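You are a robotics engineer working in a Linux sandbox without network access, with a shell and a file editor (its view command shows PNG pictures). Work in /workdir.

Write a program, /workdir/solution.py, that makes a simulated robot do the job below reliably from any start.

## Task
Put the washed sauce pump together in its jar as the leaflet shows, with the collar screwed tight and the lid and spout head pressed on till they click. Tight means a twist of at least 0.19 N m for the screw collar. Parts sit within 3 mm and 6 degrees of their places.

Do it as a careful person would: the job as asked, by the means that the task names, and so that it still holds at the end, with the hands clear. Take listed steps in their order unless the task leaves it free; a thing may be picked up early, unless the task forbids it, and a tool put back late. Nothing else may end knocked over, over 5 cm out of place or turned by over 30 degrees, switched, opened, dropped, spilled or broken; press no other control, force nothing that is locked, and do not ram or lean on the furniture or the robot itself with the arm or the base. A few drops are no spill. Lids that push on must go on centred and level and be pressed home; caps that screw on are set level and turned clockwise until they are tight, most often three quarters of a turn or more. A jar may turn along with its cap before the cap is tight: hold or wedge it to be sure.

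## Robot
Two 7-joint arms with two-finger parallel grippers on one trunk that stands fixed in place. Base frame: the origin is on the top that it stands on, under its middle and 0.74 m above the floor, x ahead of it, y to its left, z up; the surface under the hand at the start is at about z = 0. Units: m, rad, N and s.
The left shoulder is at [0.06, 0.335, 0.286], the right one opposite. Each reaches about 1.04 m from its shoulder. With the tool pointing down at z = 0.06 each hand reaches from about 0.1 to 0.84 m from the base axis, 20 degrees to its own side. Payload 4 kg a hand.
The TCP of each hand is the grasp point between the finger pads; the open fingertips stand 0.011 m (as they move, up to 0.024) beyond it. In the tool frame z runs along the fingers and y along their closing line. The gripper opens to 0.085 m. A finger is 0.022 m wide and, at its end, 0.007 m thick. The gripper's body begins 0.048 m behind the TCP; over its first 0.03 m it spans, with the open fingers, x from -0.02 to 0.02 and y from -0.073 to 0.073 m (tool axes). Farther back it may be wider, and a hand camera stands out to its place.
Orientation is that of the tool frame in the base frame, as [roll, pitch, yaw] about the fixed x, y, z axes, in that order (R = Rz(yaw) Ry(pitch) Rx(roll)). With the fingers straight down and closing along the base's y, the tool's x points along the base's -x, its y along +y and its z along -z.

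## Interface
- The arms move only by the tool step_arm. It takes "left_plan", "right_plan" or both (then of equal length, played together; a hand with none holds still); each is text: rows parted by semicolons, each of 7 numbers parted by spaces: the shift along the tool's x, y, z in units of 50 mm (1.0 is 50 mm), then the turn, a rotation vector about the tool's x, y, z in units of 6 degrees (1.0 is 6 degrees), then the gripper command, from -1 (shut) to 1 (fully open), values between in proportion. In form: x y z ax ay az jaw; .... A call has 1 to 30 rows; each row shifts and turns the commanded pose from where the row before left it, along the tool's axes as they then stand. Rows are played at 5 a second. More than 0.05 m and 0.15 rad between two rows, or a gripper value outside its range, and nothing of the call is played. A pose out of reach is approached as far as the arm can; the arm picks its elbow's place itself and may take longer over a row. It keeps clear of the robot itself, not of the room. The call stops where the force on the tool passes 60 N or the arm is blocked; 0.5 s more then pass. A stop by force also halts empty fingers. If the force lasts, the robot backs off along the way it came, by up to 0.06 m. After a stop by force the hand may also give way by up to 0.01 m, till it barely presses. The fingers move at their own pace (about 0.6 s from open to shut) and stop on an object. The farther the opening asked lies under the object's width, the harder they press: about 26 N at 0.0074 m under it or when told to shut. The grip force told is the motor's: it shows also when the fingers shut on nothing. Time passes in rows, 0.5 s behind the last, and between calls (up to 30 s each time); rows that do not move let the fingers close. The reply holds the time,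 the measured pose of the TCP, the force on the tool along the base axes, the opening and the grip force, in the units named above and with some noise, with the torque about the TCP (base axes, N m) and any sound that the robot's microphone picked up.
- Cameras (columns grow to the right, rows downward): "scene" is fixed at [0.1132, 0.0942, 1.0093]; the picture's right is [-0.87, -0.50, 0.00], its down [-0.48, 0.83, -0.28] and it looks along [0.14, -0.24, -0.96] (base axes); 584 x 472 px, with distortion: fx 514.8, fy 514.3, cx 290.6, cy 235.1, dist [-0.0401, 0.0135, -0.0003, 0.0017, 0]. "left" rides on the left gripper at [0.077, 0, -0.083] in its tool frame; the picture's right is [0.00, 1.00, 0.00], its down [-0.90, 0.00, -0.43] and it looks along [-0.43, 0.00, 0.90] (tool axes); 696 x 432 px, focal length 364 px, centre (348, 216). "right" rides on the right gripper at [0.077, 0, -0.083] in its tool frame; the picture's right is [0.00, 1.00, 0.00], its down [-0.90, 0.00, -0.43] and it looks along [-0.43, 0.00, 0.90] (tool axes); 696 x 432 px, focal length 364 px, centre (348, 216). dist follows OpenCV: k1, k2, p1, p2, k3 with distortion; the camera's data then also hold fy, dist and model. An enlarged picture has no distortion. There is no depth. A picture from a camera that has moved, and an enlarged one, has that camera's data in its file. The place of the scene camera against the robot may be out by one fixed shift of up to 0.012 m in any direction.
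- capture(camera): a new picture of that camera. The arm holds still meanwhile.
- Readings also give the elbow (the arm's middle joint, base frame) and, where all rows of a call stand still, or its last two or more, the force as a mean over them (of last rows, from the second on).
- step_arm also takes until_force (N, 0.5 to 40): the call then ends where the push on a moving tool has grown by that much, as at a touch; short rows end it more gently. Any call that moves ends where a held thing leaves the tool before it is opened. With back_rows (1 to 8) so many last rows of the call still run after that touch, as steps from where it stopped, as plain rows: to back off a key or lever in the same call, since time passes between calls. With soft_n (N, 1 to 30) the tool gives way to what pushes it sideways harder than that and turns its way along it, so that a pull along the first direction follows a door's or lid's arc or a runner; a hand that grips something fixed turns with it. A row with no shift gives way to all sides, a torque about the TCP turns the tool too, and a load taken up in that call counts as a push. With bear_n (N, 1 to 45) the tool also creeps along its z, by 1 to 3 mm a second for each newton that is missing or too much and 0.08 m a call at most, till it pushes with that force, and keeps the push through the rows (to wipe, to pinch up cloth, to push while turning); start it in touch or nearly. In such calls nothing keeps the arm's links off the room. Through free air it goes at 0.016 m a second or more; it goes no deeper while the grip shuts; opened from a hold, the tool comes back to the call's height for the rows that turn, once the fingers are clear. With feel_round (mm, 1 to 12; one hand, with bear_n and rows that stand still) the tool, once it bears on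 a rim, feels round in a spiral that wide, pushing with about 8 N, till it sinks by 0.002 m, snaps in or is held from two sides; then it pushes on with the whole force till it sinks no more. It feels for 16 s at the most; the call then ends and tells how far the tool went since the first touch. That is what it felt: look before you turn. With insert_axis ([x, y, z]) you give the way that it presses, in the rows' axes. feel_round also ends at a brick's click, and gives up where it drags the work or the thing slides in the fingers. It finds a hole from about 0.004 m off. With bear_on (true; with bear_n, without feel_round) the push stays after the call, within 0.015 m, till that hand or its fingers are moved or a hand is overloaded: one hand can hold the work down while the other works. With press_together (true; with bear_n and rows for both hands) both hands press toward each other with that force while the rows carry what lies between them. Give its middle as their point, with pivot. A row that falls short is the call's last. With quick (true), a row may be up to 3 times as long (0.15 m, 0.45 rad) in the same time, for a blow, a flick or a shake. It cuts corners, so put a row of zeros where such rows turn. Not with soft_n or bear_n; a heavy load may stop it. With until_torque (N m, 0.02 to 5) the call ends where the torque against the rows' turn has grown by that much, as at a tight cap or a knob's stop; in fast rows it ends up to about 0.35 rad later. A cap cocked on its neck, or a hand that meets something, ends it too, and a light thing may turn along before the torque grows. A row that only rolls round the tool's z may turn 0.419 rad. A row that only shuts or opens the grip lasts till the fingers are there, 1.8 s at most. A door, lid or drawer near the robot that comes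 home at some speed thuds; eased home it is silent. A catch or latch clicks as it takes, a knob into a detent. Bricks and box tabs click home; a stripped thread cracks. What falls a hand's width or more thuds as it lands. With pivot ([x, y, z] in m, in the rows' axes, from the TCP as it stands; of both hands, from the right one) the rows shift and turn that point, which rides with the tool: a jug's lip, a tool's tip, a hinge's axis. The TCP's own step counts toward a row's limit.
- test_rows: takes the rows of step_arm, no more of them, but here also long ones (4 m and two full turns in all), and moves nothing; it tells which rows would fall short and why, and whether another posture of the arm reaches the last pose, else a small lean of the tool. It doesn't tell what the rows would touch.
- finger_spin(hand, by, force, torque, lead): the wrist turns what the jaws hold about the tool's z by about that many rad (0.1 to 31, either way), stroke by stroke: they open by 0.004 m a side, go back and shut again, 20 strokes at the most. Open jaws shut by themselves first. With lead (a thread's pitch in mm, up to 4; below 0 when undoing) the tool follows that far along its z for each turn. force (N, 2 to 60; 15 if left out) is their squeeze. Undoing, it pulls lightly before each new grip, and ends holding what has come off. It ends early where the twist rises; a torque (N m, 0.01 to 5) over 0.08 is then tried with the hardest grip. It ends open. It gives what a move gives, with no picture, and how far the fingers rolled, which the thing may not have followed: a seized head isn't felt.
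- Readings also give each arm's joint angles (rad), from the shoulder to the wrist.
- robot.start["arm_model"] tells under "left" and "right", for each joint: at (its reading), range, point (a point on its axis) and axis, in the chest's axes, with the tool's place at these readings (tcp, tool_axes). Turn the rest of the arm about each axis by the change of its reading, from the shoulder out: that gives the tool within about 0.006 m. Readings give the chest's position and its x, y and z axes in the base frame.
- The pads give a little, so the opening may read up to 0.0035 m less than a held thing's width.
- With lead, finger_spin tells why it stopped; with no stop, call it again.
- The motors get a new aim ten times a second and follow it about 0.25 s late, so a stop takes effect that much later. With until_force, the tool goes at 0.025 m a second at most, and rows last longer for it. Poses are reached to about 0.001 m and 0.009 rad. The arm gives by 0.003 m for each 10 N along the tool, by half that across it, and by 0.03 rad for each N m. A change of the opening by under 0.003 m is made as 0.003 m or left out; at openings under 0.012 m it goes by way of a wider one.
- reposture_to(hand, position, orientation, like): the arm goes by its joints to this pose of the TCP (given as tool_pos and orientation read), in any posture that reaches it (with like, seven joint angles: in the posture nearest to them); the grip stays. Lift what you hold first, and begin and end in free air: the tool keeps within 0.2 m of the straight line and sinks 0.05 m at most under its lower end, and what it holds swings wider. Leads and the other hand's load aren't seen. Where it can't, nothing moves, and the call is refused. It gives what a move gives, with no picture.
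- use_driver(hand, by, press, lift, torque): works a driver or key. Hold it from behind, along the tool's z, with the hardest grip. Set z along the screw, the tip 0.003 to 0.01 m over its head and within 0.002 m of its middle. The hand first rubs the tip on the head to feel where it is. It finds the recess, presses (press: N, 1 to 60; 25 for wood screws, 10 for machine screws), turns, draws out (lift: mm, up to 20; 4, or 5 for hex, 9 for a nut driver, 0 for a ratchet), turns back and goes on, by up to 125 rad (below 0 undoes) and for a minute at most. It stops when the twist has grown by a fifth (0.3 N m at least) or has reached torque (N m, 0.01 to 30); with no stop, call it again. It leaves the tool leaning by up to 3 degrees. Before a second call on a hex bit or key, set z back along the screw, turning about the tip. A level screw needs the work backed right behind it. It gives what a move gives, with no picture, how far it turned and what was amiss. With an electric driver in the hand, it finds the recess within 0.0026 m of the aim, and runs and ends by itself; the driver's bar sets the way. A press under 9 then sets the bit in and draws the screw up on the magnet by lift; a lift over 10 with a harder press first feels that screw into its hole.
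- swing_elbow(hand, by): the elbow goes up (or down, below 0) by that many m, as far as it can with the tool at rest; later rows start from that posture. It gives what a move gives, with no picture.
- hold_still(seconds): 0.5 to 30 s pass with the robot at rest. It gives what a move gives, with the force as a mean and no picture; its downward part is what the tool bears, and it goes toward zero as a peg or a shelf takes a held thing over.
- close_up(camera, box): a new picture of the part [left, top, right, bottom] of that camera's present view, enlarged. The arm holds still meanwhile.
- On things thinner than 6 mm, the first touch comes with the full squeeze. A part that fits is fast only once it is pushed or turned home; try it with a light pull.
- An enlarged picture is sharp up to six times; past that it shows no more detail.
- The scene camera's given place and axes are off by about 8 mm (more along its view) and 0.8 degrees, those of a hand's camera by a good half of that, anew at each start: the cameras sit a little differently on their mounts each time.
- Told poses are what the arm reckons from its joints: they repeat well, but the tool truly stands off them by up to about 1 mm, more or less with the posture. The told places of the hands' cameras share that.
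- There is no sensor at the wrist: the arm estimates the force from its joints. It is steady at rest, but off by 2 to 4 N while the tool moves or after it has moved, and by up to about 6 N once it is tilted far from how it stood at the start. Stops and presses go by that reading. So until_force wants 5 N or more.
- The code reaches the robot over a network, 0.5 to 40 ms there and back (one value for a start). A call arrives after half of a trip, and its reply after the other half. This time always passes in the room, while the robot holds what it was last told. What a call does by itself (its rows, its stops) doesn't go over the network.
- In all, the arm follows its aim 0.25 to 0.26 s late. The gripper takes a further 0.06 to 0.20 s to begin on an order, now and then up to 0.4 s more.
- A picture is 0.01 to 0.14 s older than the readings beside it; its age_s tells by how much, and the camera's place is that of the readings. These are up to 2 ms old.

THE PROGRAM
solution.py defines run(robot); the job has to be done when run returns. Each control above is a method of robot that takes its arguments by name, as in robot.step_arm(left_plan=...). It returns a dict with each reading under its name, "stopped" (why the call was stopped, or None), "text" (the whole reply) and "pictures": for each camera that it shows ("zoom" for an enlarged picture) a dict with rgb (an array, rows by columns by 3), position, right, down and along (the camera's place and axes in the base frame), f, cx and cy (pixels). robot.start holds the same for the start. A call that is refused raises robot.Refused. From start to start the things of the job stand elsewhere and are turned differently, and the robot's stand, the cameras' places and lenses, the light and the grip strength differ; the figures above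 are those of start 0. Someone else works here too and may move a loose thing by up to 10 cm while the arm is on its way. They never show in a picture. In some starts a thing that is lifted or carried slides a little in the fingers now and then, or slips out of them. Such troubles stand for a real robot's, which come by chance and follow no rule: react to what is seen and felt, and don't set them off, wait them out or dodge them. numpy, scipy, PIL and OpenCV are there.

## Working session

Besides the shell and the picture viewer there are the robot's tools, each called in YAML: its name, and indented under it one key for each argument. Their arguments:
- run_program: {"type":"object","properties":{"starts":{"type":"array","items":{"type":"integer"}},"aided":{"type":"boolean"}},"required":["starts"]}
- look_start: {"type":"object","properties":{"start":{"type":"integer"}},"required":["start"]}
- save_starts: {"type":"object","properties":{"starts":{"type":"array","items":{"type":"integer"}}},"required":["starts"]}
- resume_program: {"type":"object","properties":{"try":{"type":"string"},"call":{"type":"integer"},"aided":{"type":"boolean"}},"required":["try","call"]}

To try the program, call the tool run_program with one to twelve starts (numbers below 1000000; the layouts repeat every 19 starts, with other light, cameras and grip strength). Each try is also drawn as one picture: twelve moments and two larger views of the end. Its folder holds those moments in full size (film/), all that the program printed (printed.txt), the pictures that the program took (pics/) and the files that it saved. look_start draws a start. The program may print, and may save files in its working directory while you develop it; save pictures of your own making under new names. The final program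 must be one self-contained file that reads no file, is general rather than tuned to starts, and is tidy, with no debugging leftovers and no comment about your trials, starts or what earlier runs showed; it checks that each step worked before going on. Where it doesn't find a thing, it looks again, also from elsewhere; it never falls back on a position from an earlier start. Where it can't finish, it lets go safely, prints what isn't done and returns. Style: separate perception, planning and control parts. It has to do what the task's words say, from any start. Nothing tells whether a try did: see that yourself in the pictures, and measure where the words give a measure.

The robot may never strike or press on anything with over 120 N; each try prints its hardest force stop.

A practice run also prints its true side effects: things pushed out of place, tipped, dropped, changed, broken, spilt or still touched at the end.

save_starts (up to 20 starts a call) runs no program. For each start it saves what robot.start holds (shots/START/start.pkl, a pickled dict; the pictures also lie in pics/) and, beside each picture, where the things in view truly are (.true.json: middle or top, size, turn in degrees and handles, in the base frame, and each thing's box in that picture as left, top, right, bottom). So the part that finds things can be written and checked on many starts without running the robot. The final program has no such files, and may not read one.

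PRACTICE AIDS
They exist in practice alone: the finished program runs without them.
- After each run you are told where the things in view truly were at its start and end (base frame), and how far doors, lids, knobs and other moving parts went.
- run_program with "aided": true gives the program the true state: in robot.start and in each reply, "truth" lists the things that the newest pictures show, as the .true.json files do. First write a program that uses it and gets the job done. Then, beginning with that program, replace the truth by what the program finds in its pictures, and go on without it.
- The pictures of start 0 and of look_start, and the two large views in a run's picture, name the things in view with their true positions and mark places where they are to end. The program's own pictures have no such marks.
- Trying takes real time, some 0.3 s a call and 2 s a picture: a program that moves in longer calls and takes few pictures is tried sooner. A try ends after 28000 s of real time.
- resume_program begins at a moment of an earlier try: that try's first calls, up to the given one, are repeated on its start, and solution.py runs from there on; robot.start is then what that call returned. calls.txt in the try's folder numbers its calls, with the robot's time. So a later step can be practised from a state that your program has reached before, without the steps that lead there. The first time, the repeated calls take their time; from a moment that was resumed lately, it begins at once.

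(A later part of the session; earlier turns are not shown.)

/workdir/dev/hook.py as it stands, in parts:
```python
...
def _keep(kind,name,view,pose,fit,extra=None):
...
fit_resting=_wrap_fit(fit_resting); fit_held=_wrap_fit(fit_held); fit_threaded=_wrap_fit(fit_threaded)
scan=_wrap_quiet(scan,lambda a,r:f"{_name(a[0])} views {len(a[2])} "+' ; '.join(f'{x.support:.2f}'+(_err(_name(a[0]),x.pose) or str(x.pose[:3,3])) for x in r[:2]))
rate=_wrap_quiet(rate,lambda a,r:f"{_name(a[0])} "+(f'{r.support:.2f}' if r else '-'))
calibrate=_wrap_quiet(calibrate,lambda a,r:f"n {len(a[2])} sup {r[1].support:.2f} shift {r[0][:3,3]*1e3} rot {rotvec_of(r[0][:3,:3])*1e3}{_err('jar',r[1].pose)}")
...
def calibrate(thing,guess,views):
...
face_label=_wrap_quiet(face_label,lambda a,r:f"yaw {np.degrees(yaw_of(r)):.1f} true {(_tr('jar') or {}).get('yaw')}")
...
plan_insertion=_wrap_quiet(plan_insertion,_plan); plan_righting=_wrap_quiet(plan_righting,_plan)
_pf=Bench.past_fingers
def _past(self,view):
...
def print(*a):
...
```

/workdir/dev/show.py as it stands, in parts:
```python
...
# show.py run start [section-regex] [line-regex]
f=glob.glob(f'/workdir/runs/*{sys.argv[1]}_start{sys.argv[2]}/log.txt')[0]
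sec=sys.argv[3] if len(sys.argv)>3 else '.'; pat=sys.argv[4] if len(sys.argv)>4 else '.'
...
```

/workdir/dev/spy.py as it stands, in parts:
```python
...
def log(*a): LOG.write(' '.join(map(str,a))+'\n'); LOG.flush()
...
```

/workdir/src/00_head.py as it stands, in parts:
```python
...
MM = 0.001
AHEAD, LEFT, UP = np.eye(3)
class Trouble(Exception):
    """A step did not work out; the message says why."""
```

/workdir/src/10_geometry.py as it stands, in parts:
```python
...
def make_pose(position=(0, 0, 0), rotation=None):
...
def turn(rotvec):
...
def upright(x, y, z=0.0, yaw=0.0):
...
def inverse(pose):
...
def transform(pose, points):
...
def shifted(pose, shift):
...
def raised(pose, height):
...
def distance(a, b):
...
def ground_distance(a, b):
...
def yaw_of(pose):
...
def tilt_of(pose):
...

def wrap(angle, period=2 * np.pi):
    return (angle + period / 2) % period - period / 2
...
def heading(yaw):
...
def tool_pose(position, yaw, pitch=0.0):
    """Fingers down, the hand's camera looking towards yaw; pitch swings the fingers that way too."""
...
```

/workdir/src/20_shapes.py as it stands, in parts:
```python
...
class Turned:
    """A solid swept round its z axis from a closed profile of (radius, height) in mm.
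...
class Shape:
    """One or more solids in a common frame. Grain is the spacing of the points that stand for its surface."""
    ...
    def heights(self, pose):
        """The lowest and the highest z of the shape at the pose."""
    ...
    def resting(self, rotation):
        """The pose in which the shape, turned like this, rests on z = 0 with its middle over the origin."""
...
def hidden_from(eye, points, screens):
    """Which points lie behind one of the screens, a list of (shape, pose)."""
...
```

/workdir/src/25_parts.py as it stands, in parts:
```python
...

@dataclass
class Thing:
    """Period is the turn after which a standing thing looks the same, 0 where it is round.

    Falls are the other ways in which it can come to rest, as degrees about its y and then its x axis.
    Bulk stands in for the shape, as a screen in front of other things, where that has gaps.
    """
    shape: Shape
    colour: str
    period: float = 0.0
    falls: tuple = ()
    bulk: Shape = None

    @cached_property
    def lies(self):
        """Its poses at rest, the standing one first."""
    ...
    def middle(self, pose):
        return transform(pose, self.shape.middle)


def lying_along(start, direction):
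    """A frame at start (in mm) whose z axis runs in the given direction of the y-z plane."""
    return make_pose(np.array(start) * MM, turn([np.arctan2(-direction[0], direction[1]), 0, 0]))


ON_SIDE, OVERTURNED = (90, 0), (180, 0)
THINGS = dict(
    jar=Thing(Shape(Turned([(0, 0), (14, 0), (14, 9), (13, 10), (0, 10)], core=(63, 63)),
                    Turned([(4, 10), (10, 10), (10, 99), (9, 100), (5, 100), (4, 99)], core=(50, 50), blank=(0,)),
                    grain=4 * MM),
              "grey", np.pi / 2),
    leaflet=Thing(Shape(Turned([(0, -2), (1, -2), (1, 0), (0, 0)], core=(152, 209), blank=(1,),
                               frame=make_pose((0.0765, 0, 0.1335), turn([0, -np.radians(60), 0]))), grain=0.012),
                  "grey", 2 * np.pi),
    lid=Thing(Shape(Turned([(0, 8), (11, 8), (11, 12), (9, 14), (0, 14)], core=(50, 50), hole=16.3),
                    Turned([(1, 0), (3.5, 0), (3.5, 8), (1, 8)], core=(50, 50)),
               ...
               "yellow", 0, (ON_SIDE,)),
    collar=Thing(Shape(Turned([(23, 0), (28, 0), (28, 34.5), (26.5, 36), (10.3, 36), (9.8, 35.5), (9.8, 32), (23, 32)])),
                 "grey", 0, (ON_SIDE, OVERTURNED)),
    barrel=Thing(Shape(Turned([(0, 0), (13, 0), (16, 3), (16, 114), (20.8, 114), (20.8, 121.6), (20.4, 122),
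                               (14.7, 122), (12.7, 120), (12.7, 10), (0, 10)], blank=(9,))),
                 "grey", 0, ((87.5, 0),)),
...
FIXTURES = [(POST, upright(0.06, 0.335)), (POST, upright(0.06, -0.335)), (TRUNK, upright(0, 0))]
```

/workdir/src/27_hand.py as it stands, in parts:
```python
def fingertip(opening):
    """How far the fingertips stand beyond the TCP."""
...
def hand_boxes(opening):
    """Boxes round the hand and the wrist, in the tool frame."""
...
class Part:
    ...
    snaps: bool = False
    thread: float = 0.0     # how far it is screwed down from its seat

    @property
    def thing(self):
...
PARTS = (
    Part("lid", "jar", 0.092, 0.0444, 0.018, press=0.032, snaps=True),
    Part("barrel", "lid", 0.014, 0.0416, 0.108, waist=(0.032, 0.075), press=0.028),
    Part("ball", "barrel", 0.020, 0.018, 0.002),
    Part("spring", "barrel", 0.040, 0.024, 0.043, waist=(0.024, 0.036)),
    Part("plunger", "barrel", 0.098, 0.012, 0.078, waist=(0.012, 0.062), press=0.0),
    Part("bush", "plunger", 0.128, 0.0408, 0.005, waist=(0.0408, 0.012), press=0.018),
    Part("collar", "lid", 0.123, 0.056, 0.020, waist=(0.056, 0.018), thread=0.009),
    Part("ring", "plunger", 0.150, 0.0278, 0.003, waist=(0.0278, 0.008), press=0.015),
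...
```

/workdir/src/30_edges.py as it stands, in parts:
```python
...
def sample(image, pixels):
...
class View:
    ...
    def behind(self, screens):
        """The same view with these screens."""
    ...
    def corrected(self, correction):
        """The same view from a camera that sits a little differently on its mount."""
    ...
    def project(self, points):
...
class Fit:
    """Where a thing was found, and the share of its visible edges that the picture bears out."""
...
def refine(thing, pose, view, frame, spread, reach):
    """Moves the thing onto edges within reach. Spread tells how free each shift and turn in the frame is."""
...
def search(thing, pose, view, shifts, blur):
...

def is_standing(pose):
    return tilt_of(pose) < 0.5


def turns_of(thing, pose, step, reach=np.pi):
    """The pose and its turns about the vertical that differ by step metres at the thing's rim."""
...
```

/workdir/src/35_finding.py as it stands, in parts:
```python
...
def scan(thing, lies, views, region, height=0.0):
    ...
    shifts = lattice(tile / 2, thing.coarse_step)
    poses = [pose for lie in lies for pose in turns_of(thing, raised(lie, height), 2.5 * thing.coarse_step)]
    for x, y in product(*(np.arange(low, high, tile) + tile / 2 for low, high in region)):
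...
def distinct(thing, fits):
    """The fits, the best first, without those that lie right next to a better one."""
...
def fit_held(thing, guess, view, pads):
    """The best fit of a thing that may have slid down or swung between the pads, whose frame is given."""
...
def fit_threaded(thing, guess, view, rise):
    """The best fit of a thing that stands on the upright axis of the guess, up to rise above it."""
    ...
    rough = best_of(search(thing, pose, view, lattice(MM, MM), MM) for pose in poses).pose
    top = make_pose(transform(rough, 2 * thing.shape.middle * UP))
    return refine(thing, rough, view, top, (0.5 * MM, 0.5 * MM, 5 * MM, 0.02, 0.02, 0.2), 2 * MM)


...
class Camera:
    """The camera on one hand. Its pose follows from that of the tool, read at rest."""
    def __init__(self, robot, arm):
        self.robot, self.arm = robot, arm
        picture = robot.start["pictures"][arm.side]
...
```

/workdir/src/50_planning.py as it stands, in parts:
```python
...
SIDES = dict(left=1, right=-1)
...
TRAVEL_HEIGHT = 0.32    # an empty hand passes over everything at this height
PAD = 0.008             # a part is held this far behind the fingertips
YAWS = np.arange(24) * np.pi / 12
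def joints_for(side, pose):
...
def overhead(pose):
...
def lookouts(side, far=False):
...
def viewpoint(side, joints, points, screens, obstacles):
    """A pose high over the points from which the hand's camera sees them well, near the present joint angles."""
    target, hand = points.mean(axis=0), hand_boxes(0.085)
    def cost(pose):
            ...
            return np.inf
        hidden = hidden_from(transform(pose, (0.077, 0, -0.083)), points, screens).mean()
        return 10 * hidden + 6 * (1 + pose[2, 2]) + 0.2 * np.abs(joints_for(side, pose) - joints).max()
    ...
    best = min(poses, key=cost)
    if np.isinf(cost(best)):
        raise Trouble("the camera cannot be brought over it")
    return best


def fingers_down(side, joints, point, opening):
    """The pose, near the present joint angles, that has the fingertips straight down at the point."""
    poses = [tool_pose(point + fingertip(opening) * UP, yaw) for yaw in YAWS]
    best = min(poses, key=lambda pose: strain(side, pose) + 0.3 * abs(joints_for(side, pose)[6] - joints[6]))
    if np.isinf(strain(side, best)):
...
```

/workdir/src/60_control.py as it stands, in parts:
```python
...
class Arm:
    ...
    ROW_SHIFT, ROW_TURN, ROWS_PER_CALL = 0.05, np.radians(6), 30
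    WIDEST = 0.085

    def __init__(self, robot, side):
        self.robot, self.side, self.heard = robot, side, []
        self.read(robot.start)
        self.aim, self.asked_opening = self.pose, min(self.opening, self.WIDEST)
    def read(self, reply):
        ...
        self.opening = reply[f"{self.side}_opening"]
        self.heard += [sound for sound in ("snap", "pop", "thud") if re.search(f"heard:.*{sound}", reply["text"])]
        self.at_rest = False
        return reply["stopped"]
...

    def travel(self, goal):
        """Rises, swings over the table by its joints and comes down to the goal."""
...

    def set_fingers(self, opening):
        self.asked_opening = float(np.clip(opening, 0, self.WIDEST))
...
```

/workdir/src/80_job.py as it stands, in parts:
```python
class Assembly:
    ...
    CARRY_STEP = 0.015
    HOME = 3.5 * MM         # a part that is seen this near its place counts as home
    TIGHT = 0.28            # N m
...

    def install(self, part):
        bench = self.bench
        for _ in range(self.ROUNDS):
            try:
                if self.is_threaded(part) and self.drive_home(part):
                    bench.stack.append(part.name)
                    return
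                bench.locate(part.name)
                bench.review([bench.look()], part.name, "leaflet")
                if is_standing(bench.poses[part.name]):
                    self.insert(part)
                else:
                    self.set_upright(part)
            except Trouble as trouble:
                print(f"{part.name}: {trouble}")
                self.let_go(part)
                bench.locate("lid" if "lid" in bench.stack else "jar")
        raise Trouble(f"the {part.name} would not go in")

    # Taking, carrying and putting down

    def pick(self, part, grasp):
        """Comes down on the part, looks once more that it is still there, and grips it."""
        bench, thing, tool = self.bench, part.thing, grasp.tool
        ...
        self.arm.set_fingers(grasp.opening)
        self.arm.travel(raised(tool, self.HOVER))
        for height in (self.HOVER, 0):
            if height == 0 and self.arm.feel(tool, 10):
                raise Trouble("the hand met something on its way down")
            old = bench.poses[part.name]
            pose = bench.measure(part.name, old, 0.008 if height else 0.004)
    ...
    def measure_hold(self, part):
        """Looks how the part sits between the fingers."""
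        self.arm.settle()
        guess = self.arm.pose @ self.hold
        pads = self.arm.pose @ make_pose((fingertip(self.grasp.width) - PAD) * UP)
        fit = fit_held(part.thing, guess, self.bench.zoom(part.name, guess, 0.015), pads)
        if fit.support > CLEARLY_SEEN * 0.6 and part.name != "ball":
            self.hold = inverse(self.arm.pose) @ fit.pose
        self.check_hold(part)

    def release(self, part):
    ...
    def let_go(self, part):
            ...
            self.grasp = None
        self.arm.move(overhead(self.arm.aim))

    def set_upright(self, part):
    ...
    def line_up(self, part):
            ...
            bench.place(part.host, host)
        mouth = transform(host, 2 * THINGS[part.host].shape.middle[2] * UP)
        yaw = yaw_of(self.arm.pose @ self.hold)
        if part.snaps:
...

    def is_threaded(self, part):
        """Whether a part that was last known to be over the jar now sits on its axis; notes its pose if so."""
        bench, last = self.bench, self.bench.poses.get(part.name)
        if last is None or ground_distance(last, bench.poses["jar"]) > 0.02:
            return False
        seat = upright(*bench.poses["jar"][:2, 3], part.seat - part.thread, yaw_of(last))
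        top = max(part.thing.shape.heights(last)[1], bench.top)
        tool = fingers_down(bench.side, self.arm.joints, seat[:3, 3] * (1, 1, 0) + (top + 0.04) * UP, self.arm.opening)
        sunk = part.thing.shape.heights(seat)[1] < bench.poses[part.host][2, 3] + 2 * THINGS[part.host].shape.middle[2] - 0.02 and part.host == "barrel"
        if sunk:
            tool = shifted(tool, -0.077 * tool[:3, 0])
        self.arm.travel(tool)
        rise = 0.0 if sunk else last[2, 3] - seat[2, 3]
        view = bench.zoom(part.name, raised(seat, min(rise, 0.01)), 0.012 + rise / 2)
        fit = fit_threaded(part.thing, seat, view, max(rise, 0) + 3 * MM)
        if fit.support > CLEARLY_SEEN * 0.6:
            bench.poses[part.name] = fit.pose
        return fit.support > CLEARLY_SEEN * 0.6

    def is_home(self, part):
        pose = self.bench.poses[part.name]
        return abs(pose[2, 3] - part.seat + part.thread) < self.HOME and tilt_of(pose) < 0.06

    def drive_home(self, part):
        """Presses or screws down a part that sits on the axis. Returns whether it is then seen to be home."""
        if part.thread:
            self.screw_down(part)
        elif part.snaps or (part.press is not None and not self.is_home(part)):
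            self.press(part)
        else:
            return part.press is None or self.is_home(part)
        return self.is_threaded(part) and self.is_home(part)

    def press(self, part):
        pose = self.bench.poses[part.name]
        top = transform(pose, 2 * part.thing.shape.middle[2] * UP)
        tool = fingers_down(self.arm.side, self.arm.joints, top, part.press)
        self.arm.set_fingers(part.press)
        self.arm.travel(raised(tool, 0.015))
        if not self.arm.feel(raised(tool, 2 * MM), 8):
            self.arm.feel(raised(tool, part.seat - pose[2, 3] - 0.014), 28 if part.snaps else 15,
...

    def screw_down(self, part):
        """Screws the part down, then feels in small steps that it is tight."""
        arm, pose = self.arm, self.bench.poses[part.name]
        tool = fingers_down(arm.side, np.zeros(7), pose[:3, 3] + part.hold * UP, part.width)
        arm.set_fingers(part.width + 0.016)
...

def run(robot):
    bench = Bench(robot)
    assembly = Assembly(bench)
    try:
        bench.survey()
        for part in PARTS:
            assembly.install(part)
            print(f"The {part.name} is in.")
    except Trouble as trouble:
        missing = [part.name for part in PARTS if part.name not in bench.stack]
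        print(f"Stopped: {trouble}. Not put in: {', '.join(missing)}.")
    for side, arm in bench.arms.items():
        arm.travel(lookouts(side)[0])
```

```bash
cd /workdir && python3 - <<'E'
def sub(f,old,new):
    s=open(f).read(); assert s.count(old)==1,(f,old,s.count(old)); open(f,'w').write(s.replace(old,new))
sub('src/00_head.py','''    """A step did not work out; the message says why."""
''','''    """A step did not work out; the message says why."""


class DeadEnd(Exception):
    """The job cannot go on; the message says why."""
''')
# things
sub('src/25_parts.py','''(20.8, 114), (20.8, 121.6), (20.4, 122),
                               (14.7, 122), (12.7, 120), (12.7, 10), (0, 10)]''','''(21, 114), (21, 121.6), (20.6, 122),
                               (15, 122), (13, 120), (13, 10), (0, 10)]''')
s=open('src/25_parts.py').read()
a=s.index('@dataclass\nclass Thing'); b=s.index('    @cached_property\n    def lies')
s=s[:a]+'''@dataclass
class Thing:
    """What a thing looks like, and how it can lie on the table."""
    shape: Shape
    colour: str
    period: float = 0.0     # the turn after which it looks the same when it stands; 0 where it is round
    falls: tuple = ()       # the other ways in which it comes to rest, as degrees about its y and then its x axis
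    swing: float = np.pi    # how far it may stand turned
    bulk: Shape = None      # what it hides of other things, where its shape has gaps

'''+s[b:]
s=s.replace('''        return transform(pose, self.shape.middle)
''','''        return transform(pose, self.shape.middle)

    def top(self, pose):
        return transform(pose, 2 * self.shape.middle[2] * UP)

    def on_table(self, pose):
        """The pose in which it would rest on the table, straight under the given one."""
        rotation = turn(yaw_of(pose) * UP) if is_standing(pose) else pose[:3, :3]
        return shifted(self.shape.resting(rotation), self.middle(pose) * (1, 1, 0))
''').replace('''                  "grey", 2 * np.pi),
    lid=''','''                  "grey", 2 * np.pi, swing=0.4),
    lid=''').replace('''    collar=Thing(Shape(Turned([(23, 0), (28, 0), (28, 34.5), (26.5, 36), (10.3, 36), (9.8, 35.5), (9.8, 32), (23, 32)])),''','''    collar=Thing(Shape(Turned([(23, 0), (28, 0), (28, 34.5), (26.5, 36), (10.3, 36), (9.8, 35.5), (9.8, 32),
                               (23, 32)])),''')
open('src/25_parts.py','w').write(s)
sub('src/30_edges.py','''def is_standing(pose):
    return tilt_of(pose) < 0.5


''','')
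sub('src/10_geometry.py','''def wrap(angle''','''def is_standing(pose):
    return tilt_of(pose) < 0.5


def wrap(angle''')
sub('src/35_finding.py','''turns_of(thing, raised(lie, height), 2.5 * thing.coarse_step)]''','''turns_of(thing, raised(lie, height), 2.5 * thing.coarse_step,
                                                     thing.swing)]''')
sub('src/35_finding.py','''    top = make_pose(transform(rough, 2 * thing.shape.middle * UP))
    return refine(thing, rough, view, top, (0.5 * MM, 0.5 * MM, 5 * MM, 0.02, 0.02, 0.2), 2 * MM)
''','''    return refine(thing, rough, view, make_pose(thing.top(rough)), (0.5 * MM, 0.5 * MM, 5 * MM, 0.02, 0.02, 0.2), 2 * MM)


def covers_dark(barrel, view, radius, height):
    """Whether something bright hides this circle of the barrel's black valve seat, in a view down its bore."""
    def brightness(radius, height):
        circle = np.array([radius * heading(angle) + height * UP for angle in np.linspace(0, 2 * np.pi, 48)])
        return np.median(sample(view.rgb, view.project(transform(barrel, circle))[None]))

    return brightness(radius, height) > 0.7 * brightness(0.013, 0.1)
''')
sub('src/27_hand.py','''    thread: float = 0.0     # how far it is screwed down from its seat
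''','''    thread: float = 0.0     # how far it is screwed down from its seat
    covers: tuple = None    # for a polished part that sinks into the barrel: a circle there that it then hides
''')
sub('src/27_hand.py','''0.020, 0.018, 0.002),''','''0.020, 0.018, 0.002, covers=(0.004, 0.006)),''')
sub('src/27_hand.py','''waist=(0.024, 0.036)),''','''waist=(0.024, 0.036), covers=(0.0113, 0.026)),''')
sub('src/27_hand.py','''0.0416, 0.108''','''0.042, 0.108''')
sub('src/27_hand.py','''waist=(0.056, 0.018), thread=0.009),''','''waist=(0.056, 0.018), press=0.032, thread=0.009),''')
sub('src/27_hand.py','''def fingertip(opening):''','''HAND_CAMERA = np.array([0.077, 0, -0.083])


def fingertip(opening):''')
sub('src/50_planning.py','''transform(pose, (0.077, 0, -0.083))''','''transform(pose, HAND_CAMERA)''')
sub('src/50_planning.py','''def fingers_down(side, joints, point, opening):
    """The pose, near the present joint angles, that has the fingertips straight down at the point."""
    poses = [tool_pose(point + fingertip(opening) * UP, yaw) for yaw in YAWS]
''','''def fingers_down(side, joints, point, spot):
    """The pose with the fingers straight down, near the present joint angles, that has a spot of the tool at a point."""
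    poses = [tool_pose(point, yaw) @ make_pose(-spot) for yaw in YAWS]
''')
# control
sub('src/60_control.py','''    def __init__(self, robot, side):
        self.robot, self.side, self.heard = robot, side, []
''','''    def __init__(self, robot, side, sounds):
        self.robot, self.side, self.sounds = robot, side, sounds
''')
sub('src/60_control.py','''        self.heard += [sound for sound in ("snap", "pop", "thud") if re.search(f"heard:.*{sound}", reply["text"])]
''','''        self.sounds += re.findall("snap|pop", " ".join(re.findall("heard:.*", reply["text"])))
''')
s=open('src/60_control.py').read()
a=s.index('    def travel(self, goal):'); b=s.index('    def set_fingers')
s=s[:a]+'''    def descend(self, goal):
        """Comes down to the goal: briskly at first, and with care where things may stand."""
        careful = raised(goal, max(self.CAREFUL_BELOW - goal[2, 3], 0))
        if self.aim[2, 3] > careful[2, 3] + MM:
            self.move(careful)
        if distance(self.aim, goal) > 0.1 * MM and self.feel(goal, 10):
            raise Trouble("the hand met something on its way down")

    def rise(self):
        if self.aim[2, 3] < TRAVEL_HEIGHT - MM:
            stopped = self.follow(self.line([overhead(self.aim)], 0.03))
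            if self.pose[2, 3] < TRAVEL_HEIGHT - 0.03:
                raise Trouble(stopped)

    def travel(self, goal):
        """Rises, swings over the table by its joints and comes down to the goal."""
        self.rise()
        above = overhead(goal)
        try:
            stopped = self.read(self.robot.reposture_to(
                hand=self.side, position=above[:3, 3].tolist(), like=joints_for(self.side, above).tolist(),
                orientation=Rotation.from_matrix(above[:3, :3]).as_euler("xyz").tolist()))
        except self.robot.Refused as refusal:
            raise Trouble(str(refusal)) from refusal
        self.aim = self.pose if stopped else above
        if stopped:
            raise Trouble(stopped)
        self.descend(goal)

'''+s[b:]
s=s.replace('''    WIDEST = 0.085
''','''    WIDEST, CAREFUL_BELOW = 0.085, 0.2
''')
open('src/60_control.py','w').write(s)
E
cat > src/70_bench.py <<'E'
# ======================================================================================
# The job
# ======================================================================================

CLEARLY_SEEN = 0.45     # the least support of a fit in an enlarged view
LIKELY = 0.2            # the least rating of a place in wide views
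TABLE = ((-0.02, 0.82), (-0.72, 0.72))
WORKTOP = ((0.04, 0.64), (-0.6, 0.6))
FAR_EDGE = ((0.45, 0.8), (-0.36, 0.36))


class Bench:
    """The two hands with their cameras, what they have heard, and where they have seen the things."""

    def __init__(self, robot):
        self.sounds, self.side, self.poses, self.stack = [], None, {}, ["jar"]
        self.arms = {side: Arm(robot, side, self.sounds) for side in SIDES}
        self.cameras = {side: Camera(robot, arm) for side, arm in self.arms.items()}

    @property
    def arm(self):
        return self.arms[self.side]

    @property
    def camera(self):
        return self.cameras[self.side]

    @property
    def top(self):
        """How high the jar and the parts in it reach."""
        return max(THINGS[name].shape.heights(self.poses[name])[1] for name in self.stack)

    def screens(self, *but):
        return FIXTURES + [(THINGS[name].bulk or THINGS[name].shape, pose) for name, pose in self.poses.items()
                           if name not in but]

    def obstacles(self, *but):
        return np.vstack([transform(pose, shape.surface) for shape, pose in self.screens(*but)])

    def use(self, side):
        """Makes this hand the working one, while the other waits out of the way."""
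        if side != self.side:
            other, = set(SIDES) - {side}
            self.arms[other].travel(lookouts(other)[0])
            self.side = side

    def past_fingers(self, view):
        return view.behind([(Shape(*hand_boxes(self.arm.opening)[4:]), self.arm.pose)])

    def look(self):
        return self.past_fingers(self.camera.look())

    def zoom(self, name, pose, margin=0.012):
        """An enlarged view of the thing at the pose, behind all else that is known."""
        points = transform(pose, THINGS[name].shape.surface)
        open_to_view = ~hidden_from((self.arm.pose @ self.camera.mount)[:3, 3], points, self.screens(name))
        view = self.past_fingers(self.camera.zoom(points[open_to_view] if open_to_view.any() else points, margin))
        return view.behind(view.screens + self.screens(name))

    def tour(self, far=False):
        """Wide views of the table from both hands."""
        views = []
        for side in sorted(SIDES, key=lambda side: side != self.side):
            self.use(side)
            for pose in lookouts(side, far):
                self.arm.travel(pose)
                views.append(self.look())
        return views

    def place(self, name, pose):
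        """Notes a thing's pose. The jar and its lid take along all that is in them."""
        if name in self.stack and name in self.poses:
            old = self.poses[name]
            quarter_turn = THINGS[name].period
            moved = upright(*pose[:2, 3], old[2, 3], yaw_of(old) + wrap(yaw_of(pose) - yaw_of(old), quarter_turn))
            self.poses.update({member: moved @ inverse(old) @ self.poses[member] for member in self.stack})
        else:
            self.poses[name] = pose

    def measure(self, name, guess, reach=0.008):
        """The pose of a resting thing near the guess, from where the hand is now, or None."""
        fit = fit_resting(THINGS[name], guess, self.zoom(name, guess, reach + 0.004), reach)
        return fit.pose if fit.support > CLEARLY_SEEN * (1 if self.camera.calibrated else 0.75) else None

    def confirm(self, name, guess):
        """Looks closely from above whether the thing is near the guess, and notes its pose if so."""
        points = transform(guess, THINGS[name].shape.samples)
        sideways = points[:, 1].mean()
        self.use(self.side if SIDES[self.side] * sideways > -0.05 else "left" if sideways > 0 else "right")
        tool = viewpoint(self.side, self.arm.joints, points, self.screens(name, *self.stack[1:]), self.obstacles())
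        if tool is None:
            return False
        self.arm.travel(tool)
        pose = self.measure(name, guess, 0.014)
        if pose is not None:
            self.place(name, pose)
        return pose is not None

    def candidates(self, name, views, region):
        """Where the wide views may show the thing: on the table, or fallen onto the jar."""
        thing = THINGS[name]
        views = [view.behind(view.screens + self.screens(*(self.stack if name in self.stack else [name])))
                 for view in views]
        if name in self.stack:
            places = scan(thing, thing.lies, views, region, self.poses[name][2, 3] if name in self.poses else 0.0)
        else:
            shelf = 0.106 if "lid" in self.stack else 0.096
            places = scan(thing, thing.lies, views, region)
            places += scan(thing, thing.lies, views, np.add.outer(self.poses["jar"][:2, 3], (-0.06, 0.05)), shelf)
        return [fit.pose for fit in distinct(thing, places) if fit.support > LIKELY]

    def locate(self, name):
        """Looks at a thing where it was last seen. If it is not there, searches ever more widely."""
        last = self.poses.get(name)
        if last is not None and self.confirm(name, last if name in self.stack else THINGS[name].on_table(last)):
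            return
        searches = [(lambda: [self.look()], WORKTOP), (self.tour, WORKTOP)] + 2 * [(lambda: self.tour(True), TABLE)]
        for take_views, region in searches:
            if any(self.confirm(name, guess) for guess in self.candidates(name, take_views(), region)[:3]):
                return
        raise DeadEnd(f"the {name} is nowhere to be seen")

    def review(self, views, *but):
        """Brings the places of the loose things up to date, as far as the wide views can tell."""
        for name, thing in THINGS.items():
            if name in self.stack or name in but:
                continue
            screened = [view.behind(view.screens + self.screens(name)) for view in views]
            known = name in self.poses
            if known and (rate(thing, self.poses[name], screened) or Fit(None, 1)).support > LIKELY / 2:
                continue
            if known or len(views) > 1:
                places = scan(thing, thing.lies if known else thing.lies[:1], screened,
                              FAR_EDGE if name == "leaflet" else WORKTOP)
                if places and places[0].support > LIKELY:
                    self.poses[name] = places[0].pose

    def survey(self):
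        """Finds the jar, sets both cameras true on it, and then finds all else."""
        self.use("left")
        self.arm.travel(lookouts("left")[0])
        self.locate("jar")
        for side in sorted(SIDES, key=lambda side: side != self.side):
            jar_views = self.calibrate_camera(side)
        views = self.tour()
        self.review(views)
        jar_views = [view.behind(view.screens + self.screens("jar")) for view in jar_views + views]
        self.poses["jar"] = face_label(self.poses["jar"], jar_views)

    def calibrate_camera(self, side):
        """Finds how this hand's camera truly sits. Returns the views of the jar that this took."""
        for _ in range(3):
            self.use(side)
            views = []
            for pose in calibration_poses(side, self.poses["jar"]):
                self.arm.travel(pose)
                views.append(self.zoom("jar", self.poses["jar"], 0.02))
            correction, fit = calibrate(THINGS["jar"], self.poses["jar"], views)
            if fit.support > 0.55:
                self.camera.mount, self.camera.calibrated = self.camera.mount @ correction, True
                self.place("jar", fit.pose)
                return [view.corrected(correction) for view in views]
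            self.locate("jar")
        raise DeadEnd(f"the {side} hand's views of the jar do not agree")
E
python3 - <<'E'
def sub(f,old,new):
    f='/workdir/'+f; s=open(f).read(); assert s.count(old)==1,(f,old,s.count(old)); open(f,'w').write(s.replace(old,new))
sub('src/35_finding.py','self.robot, self.arm = robot, arm','self.robot, self.arm, self.calibrated = robot, arm, False')
sub('src/50_planning.py','''    if np.isinf(cost(best)):
        raise Trouble("the camera cannot be brought over it")
    return best
''','''    return best if np.isfinite(cost(best)) else None
''')
sub('src/50_planning.py','''sees them well, near the present joint angles."""''','''sees them well, near the present joints; or None."""''')
f='src/80_job.py'; s=open('/workdir/'+f).read()
a=s.index('    def install(self, part):'); b=s.index('    # Taking, carrying')
s=s[:a]+'''    def install(self, part):
        """Does for the part whatever its state calls for, over and over, till it is home."""
        bench = self.bench
        bench.sounds.clear()
        for _ in range(self.ROUNDS):
            try:
                if not self.is_threaded(part):
                    bench.locate(part.name)
                    bench.review([bench.look()], part.name, "leaflet")
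                elif self.drive_home(part):
                    bench.stack.append(part.name)
                    return
                if is_standing(bench.poses[part.name]):
                    self.insert(part)
                else:
                    self.set_upright(part)
            except Trouble as trouble:
                print(f"{part.name}: {trouble}")
                self.let_go(part)
                bench.locate("lid" if "lid" in bench.stack else "jar")
        raise DeadEnd(f"the {part.name} would not go in")

'''+s[b:]
a=s.index('    def is_threaded(self, part):'); b=s.index('    def screw_down')
s=s[:a]+'''    def is_threaded(self, part):
        """Whether a part that was last known to be over the jar now sits on its axis; notes its pose if so."""
        bench, last = self.bench, self.bench.poses.get(part.name)
        if last is None or ground_distance(last, bench.poses["jar"]) > 0.02:
            return False
        home = upright(*bench.poses["jar"][:2, 3], part.seat - part.thread, yaw_of(last))
        over = raised(home, max(part.thing.shape.heights(last)[1], bench.top) - home[2, 3])[:3, 3]
        if part.covers:
            self.arm.travel(fingers_down(bench.side, self.arm.joints, over + 0.15 * UP, bench.camera.mount[:3, 3]))
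            found = home if covers_dark(bench.poses["barrel"], bench.zoom(part.name, home), *part.covers) else None
        else:
            self.arm.travel(fingers_down(bench.side, self.arm.joints, over + 0.06 * UP, np.zeros(3)))
            rise = max(last[2, 3] - home[2, 3], 0)
            view = bench.zoom(part.name, raised(home, min(rise, 0.01)), 0.012 + rise / 2)
            fit = fit_threaded(part.thing, home, view, rise + 3 * MM)
            found = fit.pose if fit.support > CLEARLY_SEEN else None
        if found is not None:
            bench.poses[part.name] = found
        return found is not None

    def is_home(self, part):
        pose = self.bench.poses[part.name]
        return abs(pose[2, 3] - part.seat + part.thread) < self.HOME and tilt_of(pose) < 0.07

    def awaits_click(self, part):
        """Whether the part has yet to click, or something has popped out again."""
        return self.bench.sounds[-1] == "pop" if self.bench.sounds else part.snaps

    def drive_home(self, part):
        """Presses or screws down a part that sits on the axis. Returns whether it is then home."""
        if part.thread:
            self.screw_down(part)
        elif part.snaps:
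            self.press(part, 28)
        elif self.is_home(part):
            return True
        else:
            self.press(part, 15)
        if self.awaits_click(part):
            self.press(part, 40)
        return self.is_threaded(part) and self.is_home(part) and not self.awaits_click(part)

    def press(self, part, force):
        """Pushes the part down with the fingertips."""
        arm, pose = self.arm, self.bench.poses[part.name]
        tool = fingers_down(arm.side, arm.joints, part.thing.top(pose), fingertip(part.press) * UP)
        arm.set_fingers(part.press)
        arm.travel(raised(tool, 0.015))
        if not arm.feel(raised(tool, 2 * MM), 8):
            arm.feel(raised(tool, part.seat - part.thread - pose[2, 3] - force / 2 * MM), force,
                     step=MM if force > 20 else 2 * MM)
        arm.move(raised(tool, 0.04))

'''+s[b:]
a=s.index('def run(robot):')
s=s[:a]+'''def run(robot):
    bench = Bench(robot)
    assembly = Assembly(bench)
    try:
        bench.survey()
        for part in PARTS:
            assembly.install(part)
            print(f"The {part.name} is in.")
    except (Trouble, DeadEnd) as reason:
        missing = [part.name for part in PARTS if part.name not in bench.stack]
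        print(f"Stopped: {reason}. Not put in: {', '.join(missing)}.")
    for side, arm in bench.arms.items():
        try:
            arm.travel(lookouts(side)[0])
        except Trouble as trouble:
            print(f"The {side} hand is not back in its place: {trouble}")
'''
open('/workdir/'+f,'w').write(s)
sub(f,'HOME = 3.5 * MM ','HOME = 2.5 * MM ')
sub(f,'''            if height == 0 and self.arm.feel(tool, 10):
                raise Trouble("the hand met something on its way down")
''','''            self.arm.descend(raised(tool, height))
''')
sub(f,'''        """Looks how the part sits between the fingers."""
        self.arm.settle()
        guess = self.arm.pose @ self.hold
        pads = self.arm.pose @ make_pose((fingertip(self.grasp.width) - PAD) * UP)
        fit = fit_held(part.thing, guess, self.bench.zoom(part.name, guess, 0.015), pads)
        if fit.support > CLEARLY_SEEN * 0.6 and part.name != "ball":
            self.hold = inverse(self.arm.pose) @ fit.pose
        self.check_hold(part)
''','''        """Looks how the part sits between the fingers. The glints on a polished one would only mislead."""
        self.arm.settle()
        self.check_hold(part)
        if not part.covers:
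            guess = self.arm.pose @ self.hold
            pads = self.arm.pose @ make_pose((fingertip(self.grasp.width) - PAD) * UP)
            fit = fit_held(part.thing, guess, self.bench.zoom(part.name, guess, 0.015), pads)
            if fit.support < CLEARLY_SEEN:
                raise Trouble("it does not sit between the fingers as it should")
            self.hold = inverse(self.arm.pose) @ fit.pose
            self.bench.poses[part.name] = fit.pose
''')
sub(f,'''        self.arm.move(overhead(self.arm.aim))
''','''        self.arm.rise()
''')
sub(f,'''        mouth = transform(host, 2 * THINGS[part.host].shape.middle[2] * UP)
''','''        mouth = THINGS[part.host].top(host)
''')
sub(f,'''part.hold * UP, part.width)''','''part.hold * UP, fingertip(part.width) * UP)''')
sub(f,'''        arm.travel(raised(tool, self.HOVER))
        if arm.feel(tool, 10):
            raise Trouble("the hand met something on its way down")
        arm.trim(tool)
''','''        arm.travel(tool)
        arm.trim(tool)
''')
s=open('/workdir/dev/hook.py').read()
s=s.replace("_pf=Bench.past_fingers","""_cd=covers_dark
def covers_dark(barrel,view,radius,height):
    def b(radius,height):
        circle=np.array([radius*heading(a)+height*UP for a in np.linspace(0,2*np.pi,48)]); return np.median(sample(view.rgb,view.project(transform(barrel,circle))[None]))
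    log(f'   F bore pic {view.pic} ball {b(.004,.006)/b(.013,.1):.2f} spring {b(.0113,.026)/b(.013,.1):.2f}'); _keep('bore','barrel',view,barrel,None)
    return _cd(barrel,view,radius,height)
_pf=Bench.past_fingers""")
open('/workdir/dev/hook.py','w').write(s)
E
cd /workdir && python3 dev/show.py 018 30 'lid|barrel|collar|ring|spout' 'F [fs]|!!|\*\*|STOP|heard' | cut -c1-165 | grep -v 'fit_resting' | head -60; python3 dev/build.py dev/spy.py dev/hook.py
```

```text
== lid real 149 cpu 50
      ** shifted lid [0.243, 0.316, 0.017] 160.0 -> [0.245, 0.313, 0.017] 158.0 0 tool [0.2478, 0.3157, 0.1183]
  115 step l t300.5 p 247.8 315.7 118.3 F 0.8 0.0 -0.1 Tz -0.150 w 0.0 g 3  lid:245 313 17 y158 t0 STOP stopped in row 6 (left hand): the held thing left the tool; t
!! lid: stopped in row 6 (left hand): the held thing left the tool; the commanded pose is now the measured one
   F scan lid views 1 0.63 err -0.1 -0.0 0.3 tilt 0.1/0 dyaw 0.5 ; 0.22 err 36.7 -14.4 0.6 tilt 0.1/0 dyaw 0.5 cpu 1.4
   F scan lid views 1  cpu 0.1
   F fit_held lid pic 142 sup 0.77 d -0.2 -0.2 -0.1 err 0.0 0.0 0.9 tilt 0.1/0 dyaw -0.0 cpu 0.5
  150 step l t349.1 p 206.7 91.7 134.7 F 0.1 0.8 1.2 Tz -0.140 w 44.9 g 32 {'until_force': 8} lid:205 94 110 y99 t0 STOP touch
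  151 step l t351.4 p 206.8 91.5 133.5 F 2.1 5.9 19.6 Tz -0.140 w 44.9 g 33 {'until_force': 22} lid:205 94 109 y99 t0  heard: snap
   F fit_threaded lid pic 158 sup 0.78 d 1.0 -0.1 0.7 err 0.1 0.5 0.7 tilt 0.2/0 dyaw 0.5 cpu 0.2
  164 step l t371.7 p 204.6 93.9 149.6 F -3.2 -0.6 8.8 Tz -0.220 w 30.8 g 4 {'until_force': 28} lid:205 94 109 y99 t0 STOP touch
   F fit_threaded lid pic 170 sup 0.77 d 1.1 -0.1 0.7 err 0.2 0.5 0.7 tilt 0.3/0 dyaw 0.5 cpu 0.2
!! The lid is in.
== barrel real 205 cpu 56
   F fit_held barrel pic 191 sup 0.77 d -0.3 0.2 0.2 err -0.7 0.2 1.5 tilt 0.1/0 cpu 0.2
  199 step r t425.4 p 205.2 94.7 230.0 F 1.1 -1.2 1.3 Tz -0.210 w 41.6 g 32 {'until_force': 8} barrel:205 94 159 y-128 t0 STOP touch
   F fit_threaded barrel pic 206 sup 0.84 d 1.5 1.1 86.5 err -0.1 1.2 2.5 tilt 0.3/0 cpu 0.3
  212 step r t441.6 p 205.0 95.1 242.7 F 0.4 -1.1 1.1 Tz -0.130 w 28.4 g 0 {'until_force': 15} barrel:206 95 159 y-128 t1 STOP touch
   F fit_threaded barrel pic 218 sup 0.84 d 1.9 1.3 85.7 err -0.7 0.4 1.7 tilt 0.6/1 cpu 0.4
   F fit_held barrel pic 238 sup 0.74 d -0.4 1.1 -0.9 err 0.4 -0.7 1.3 tilt 0.6/0 cpu 0.2
      ** slid barrel [-1.8  0.8  0.3] tilt 1 1 Fz 0.6 z 0.2319
  246 step l t484.5 p 205.9 93.4 231.9 F 0.1 -0.8 0.6 Tz -0.120 w 41.6 g 33 {'until_force': 8} barrel:205 94 159 y-127 t1 STOP touch
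   F fit_threaded barrel pic 253 sup 0.83 d 1.4 -0.5 86.2 err 1.0 -0.4 2.2 tilt 0.6/1 cpu 0.3
  259 step l t499.3 p 206.4 93.0 243.3 F -1.0 0.5 0.9 Tz -0.150 w 27.5 g 0 {'until_force': 15} barrel:206 94 159 y-127 t1 STOP touch
   F fit_threaded barrel pic 265 sup 0.85 d 1.6 -1.0 86.0 err 0.2 -0.9 2.0 tilt 1.1/1 cpu 0.3
   F fit_held barrel pic 284 sup 0.74 d -1.2 1.7 -1.1 err 0.1 -0.1 1.4 tilt 1.4/1 cpu 0.2
  292 step l t534.0 p 206.1 95.1 232.4 F -1.0 0.7 1.1 Tz -0.010 w 41.6 g 33 {'until_force': 8} barrel:205 96 159 y-126 t0 STOP touch
   F fit_threaded barrel pic 299 sup 0.82 d 1.0 -0.6 87.2 err 0.1 -1.3 3.2 tilt 0.6/1 cpu 0.3
  305 step l t549.2 p 206.6 95.1 243.3 F -0.1 1.6 1.5 Tz -0.140 w 28.4 g 0 {'until_force': 15} barrel:206 95 159 y-126 t0 STOP touch
   F fit_threaded barrel pic 311 sup 0.84 d 1.1 -0.4 86.2 err 0.3 -0.1 2.2 tilt 0.2/0 cpu 0.3
      ** slid barrel [-2.1 -0.1 -0. ] tilt 0 3 Fz -0.2 z 0.3084
      ** moved jar [0.205, 0.095, 0.05] 10.0 0 -> [0.205, 0.097, 0.05] 10.0 0
      ** moved lid [0.205, 0.095, 0.109] 100.0 0 -> [0.205, 0.097, 0.109] 100.0 0
   F fit_held barrel pic 330 sup 0.74 d -1.8 2.8 -1.2 err 0.6 0.0 1.1 tilt 2.8/3 cpu 0.2
      ** slid barrel [-0.4 -0.6 -0.1] tilt 3 0 Fz 0.3 z 0.2744
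  338 step l t583.5 p 204.9 97.0 231.6 F 0.0 -0.5 -0.5 Tz 0.120 w 40.5 g 31 {'until_force': 8} barrel:205 97 159 y-121 t0 STOP touch
   F fit_threaded barrel pic 345 sup 0.84 d 1.2 -0.5 86.1 err 0.3 -0.5 2.1 tilt 0.2/0 cpu 0.4
  352 step l t607.0 p 204.8 97.2 159.6 F 0.1 0.4 1.7 Tz -0.150 w 27.5 g 0 {'until_force': 15} barrel:204 97 75 y-116 t0 STOP touch
   F fit_threaded barrel pic 358 sup 0.89 d 1.3 -0.9 4.3 err 1.4 -0.9 4.3 tilt 0.4/0 cpu 0.4
   F fit_held barrel pic 377 sup 0.71 d -1.2 2.6 -2.4 err 0.6 -0.1 1.9 tilt 0.7/0 cpu 0.3
   F fit_threaded barrel pic 393 sup 0.90 d 1.4 -1.5 3.2 err 0.5 -1.0 3.2 tilt 0.6/0 cpu 0.1
!! The barrel is in.
== spring real 378 cpu 77
   F fit_held spring pic 454 sup 0.55 d -0.0 0.6 -1.2 err -1.2 1.3 -1.4 tilt 1.2/1 cpu 0.2
      ** slid spring [ 0.2  0.1 -0.4] tilt 0 2 Fz 1.5 z 0.1653
      ** moved barrel [0.204, 0.097, 0.075] -111.0 0 -> [0.204, 0.098, 0.076] -110.0 2
      ** moved ball [0.204, 0.096, 0.029] -68.0 45 -> [0.203, 0.098, 0.03] -68.0 42
      ** moved barrel [0.204, 0.098, 0.076] -110.0 2 -> [0.205, 0.097, 0.075] -110.0 0
      ** moved ball [0.203, 0.098, 0.03] -68.0 42 -> [0.205, 0.096, 0.029] -68.0 43
   F fit_threaded spring pic 469 sup 0.69 d 0.2 0.1 -1.0 err -0.8 1.6 -1.0 tilt 0.1/0 cpu 0.4
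!! The spring is in.
== collar real 459 cpu 86
   F fit_held collar pic 561 sup 0.70 d -0.1 -0.1 0.1 err 0.2 0.4 0.1 tilt 0.4/0 cpu 0.2
   F fit_threaded collar pic 576 sup 0.65 d 0.8 0.2 10.6 err 0.7 0.4 1.6 tilt 0.2/0 cpu 0.1
  587 fing l t1035.8 p 204.0 97.6 157.2 F -0.2 -0.5 0.0 Tz -0.160 w 71.5 g 0 {'by': 20, 'force': 20, 'torque': 0.25, 'lead': 3.0} collar:205 97 132 y55 t0 STOP the t
   F fit_threaded collar pic 602 sup 0.55 d 0.3 -0.2 2.7 err -0.8 0.0 2.7 tilt 0.3/0 cpu 0.1
!! The collar is in.
== ring real 560 cpu 89
   F fit_held ring pic 622 sup 0.76 d -0.1 0.5 -0.2 err 0.2 -0.4 0.6 tilt 0.2/0 cpu 0.2
   F fit_threaded ring pic 637 sup 0.88 d 1.4 -1.2 2.8 err 0.3 -0.0 2.8 tilt 0.3/0 cpu 0.1
1789 lines
```

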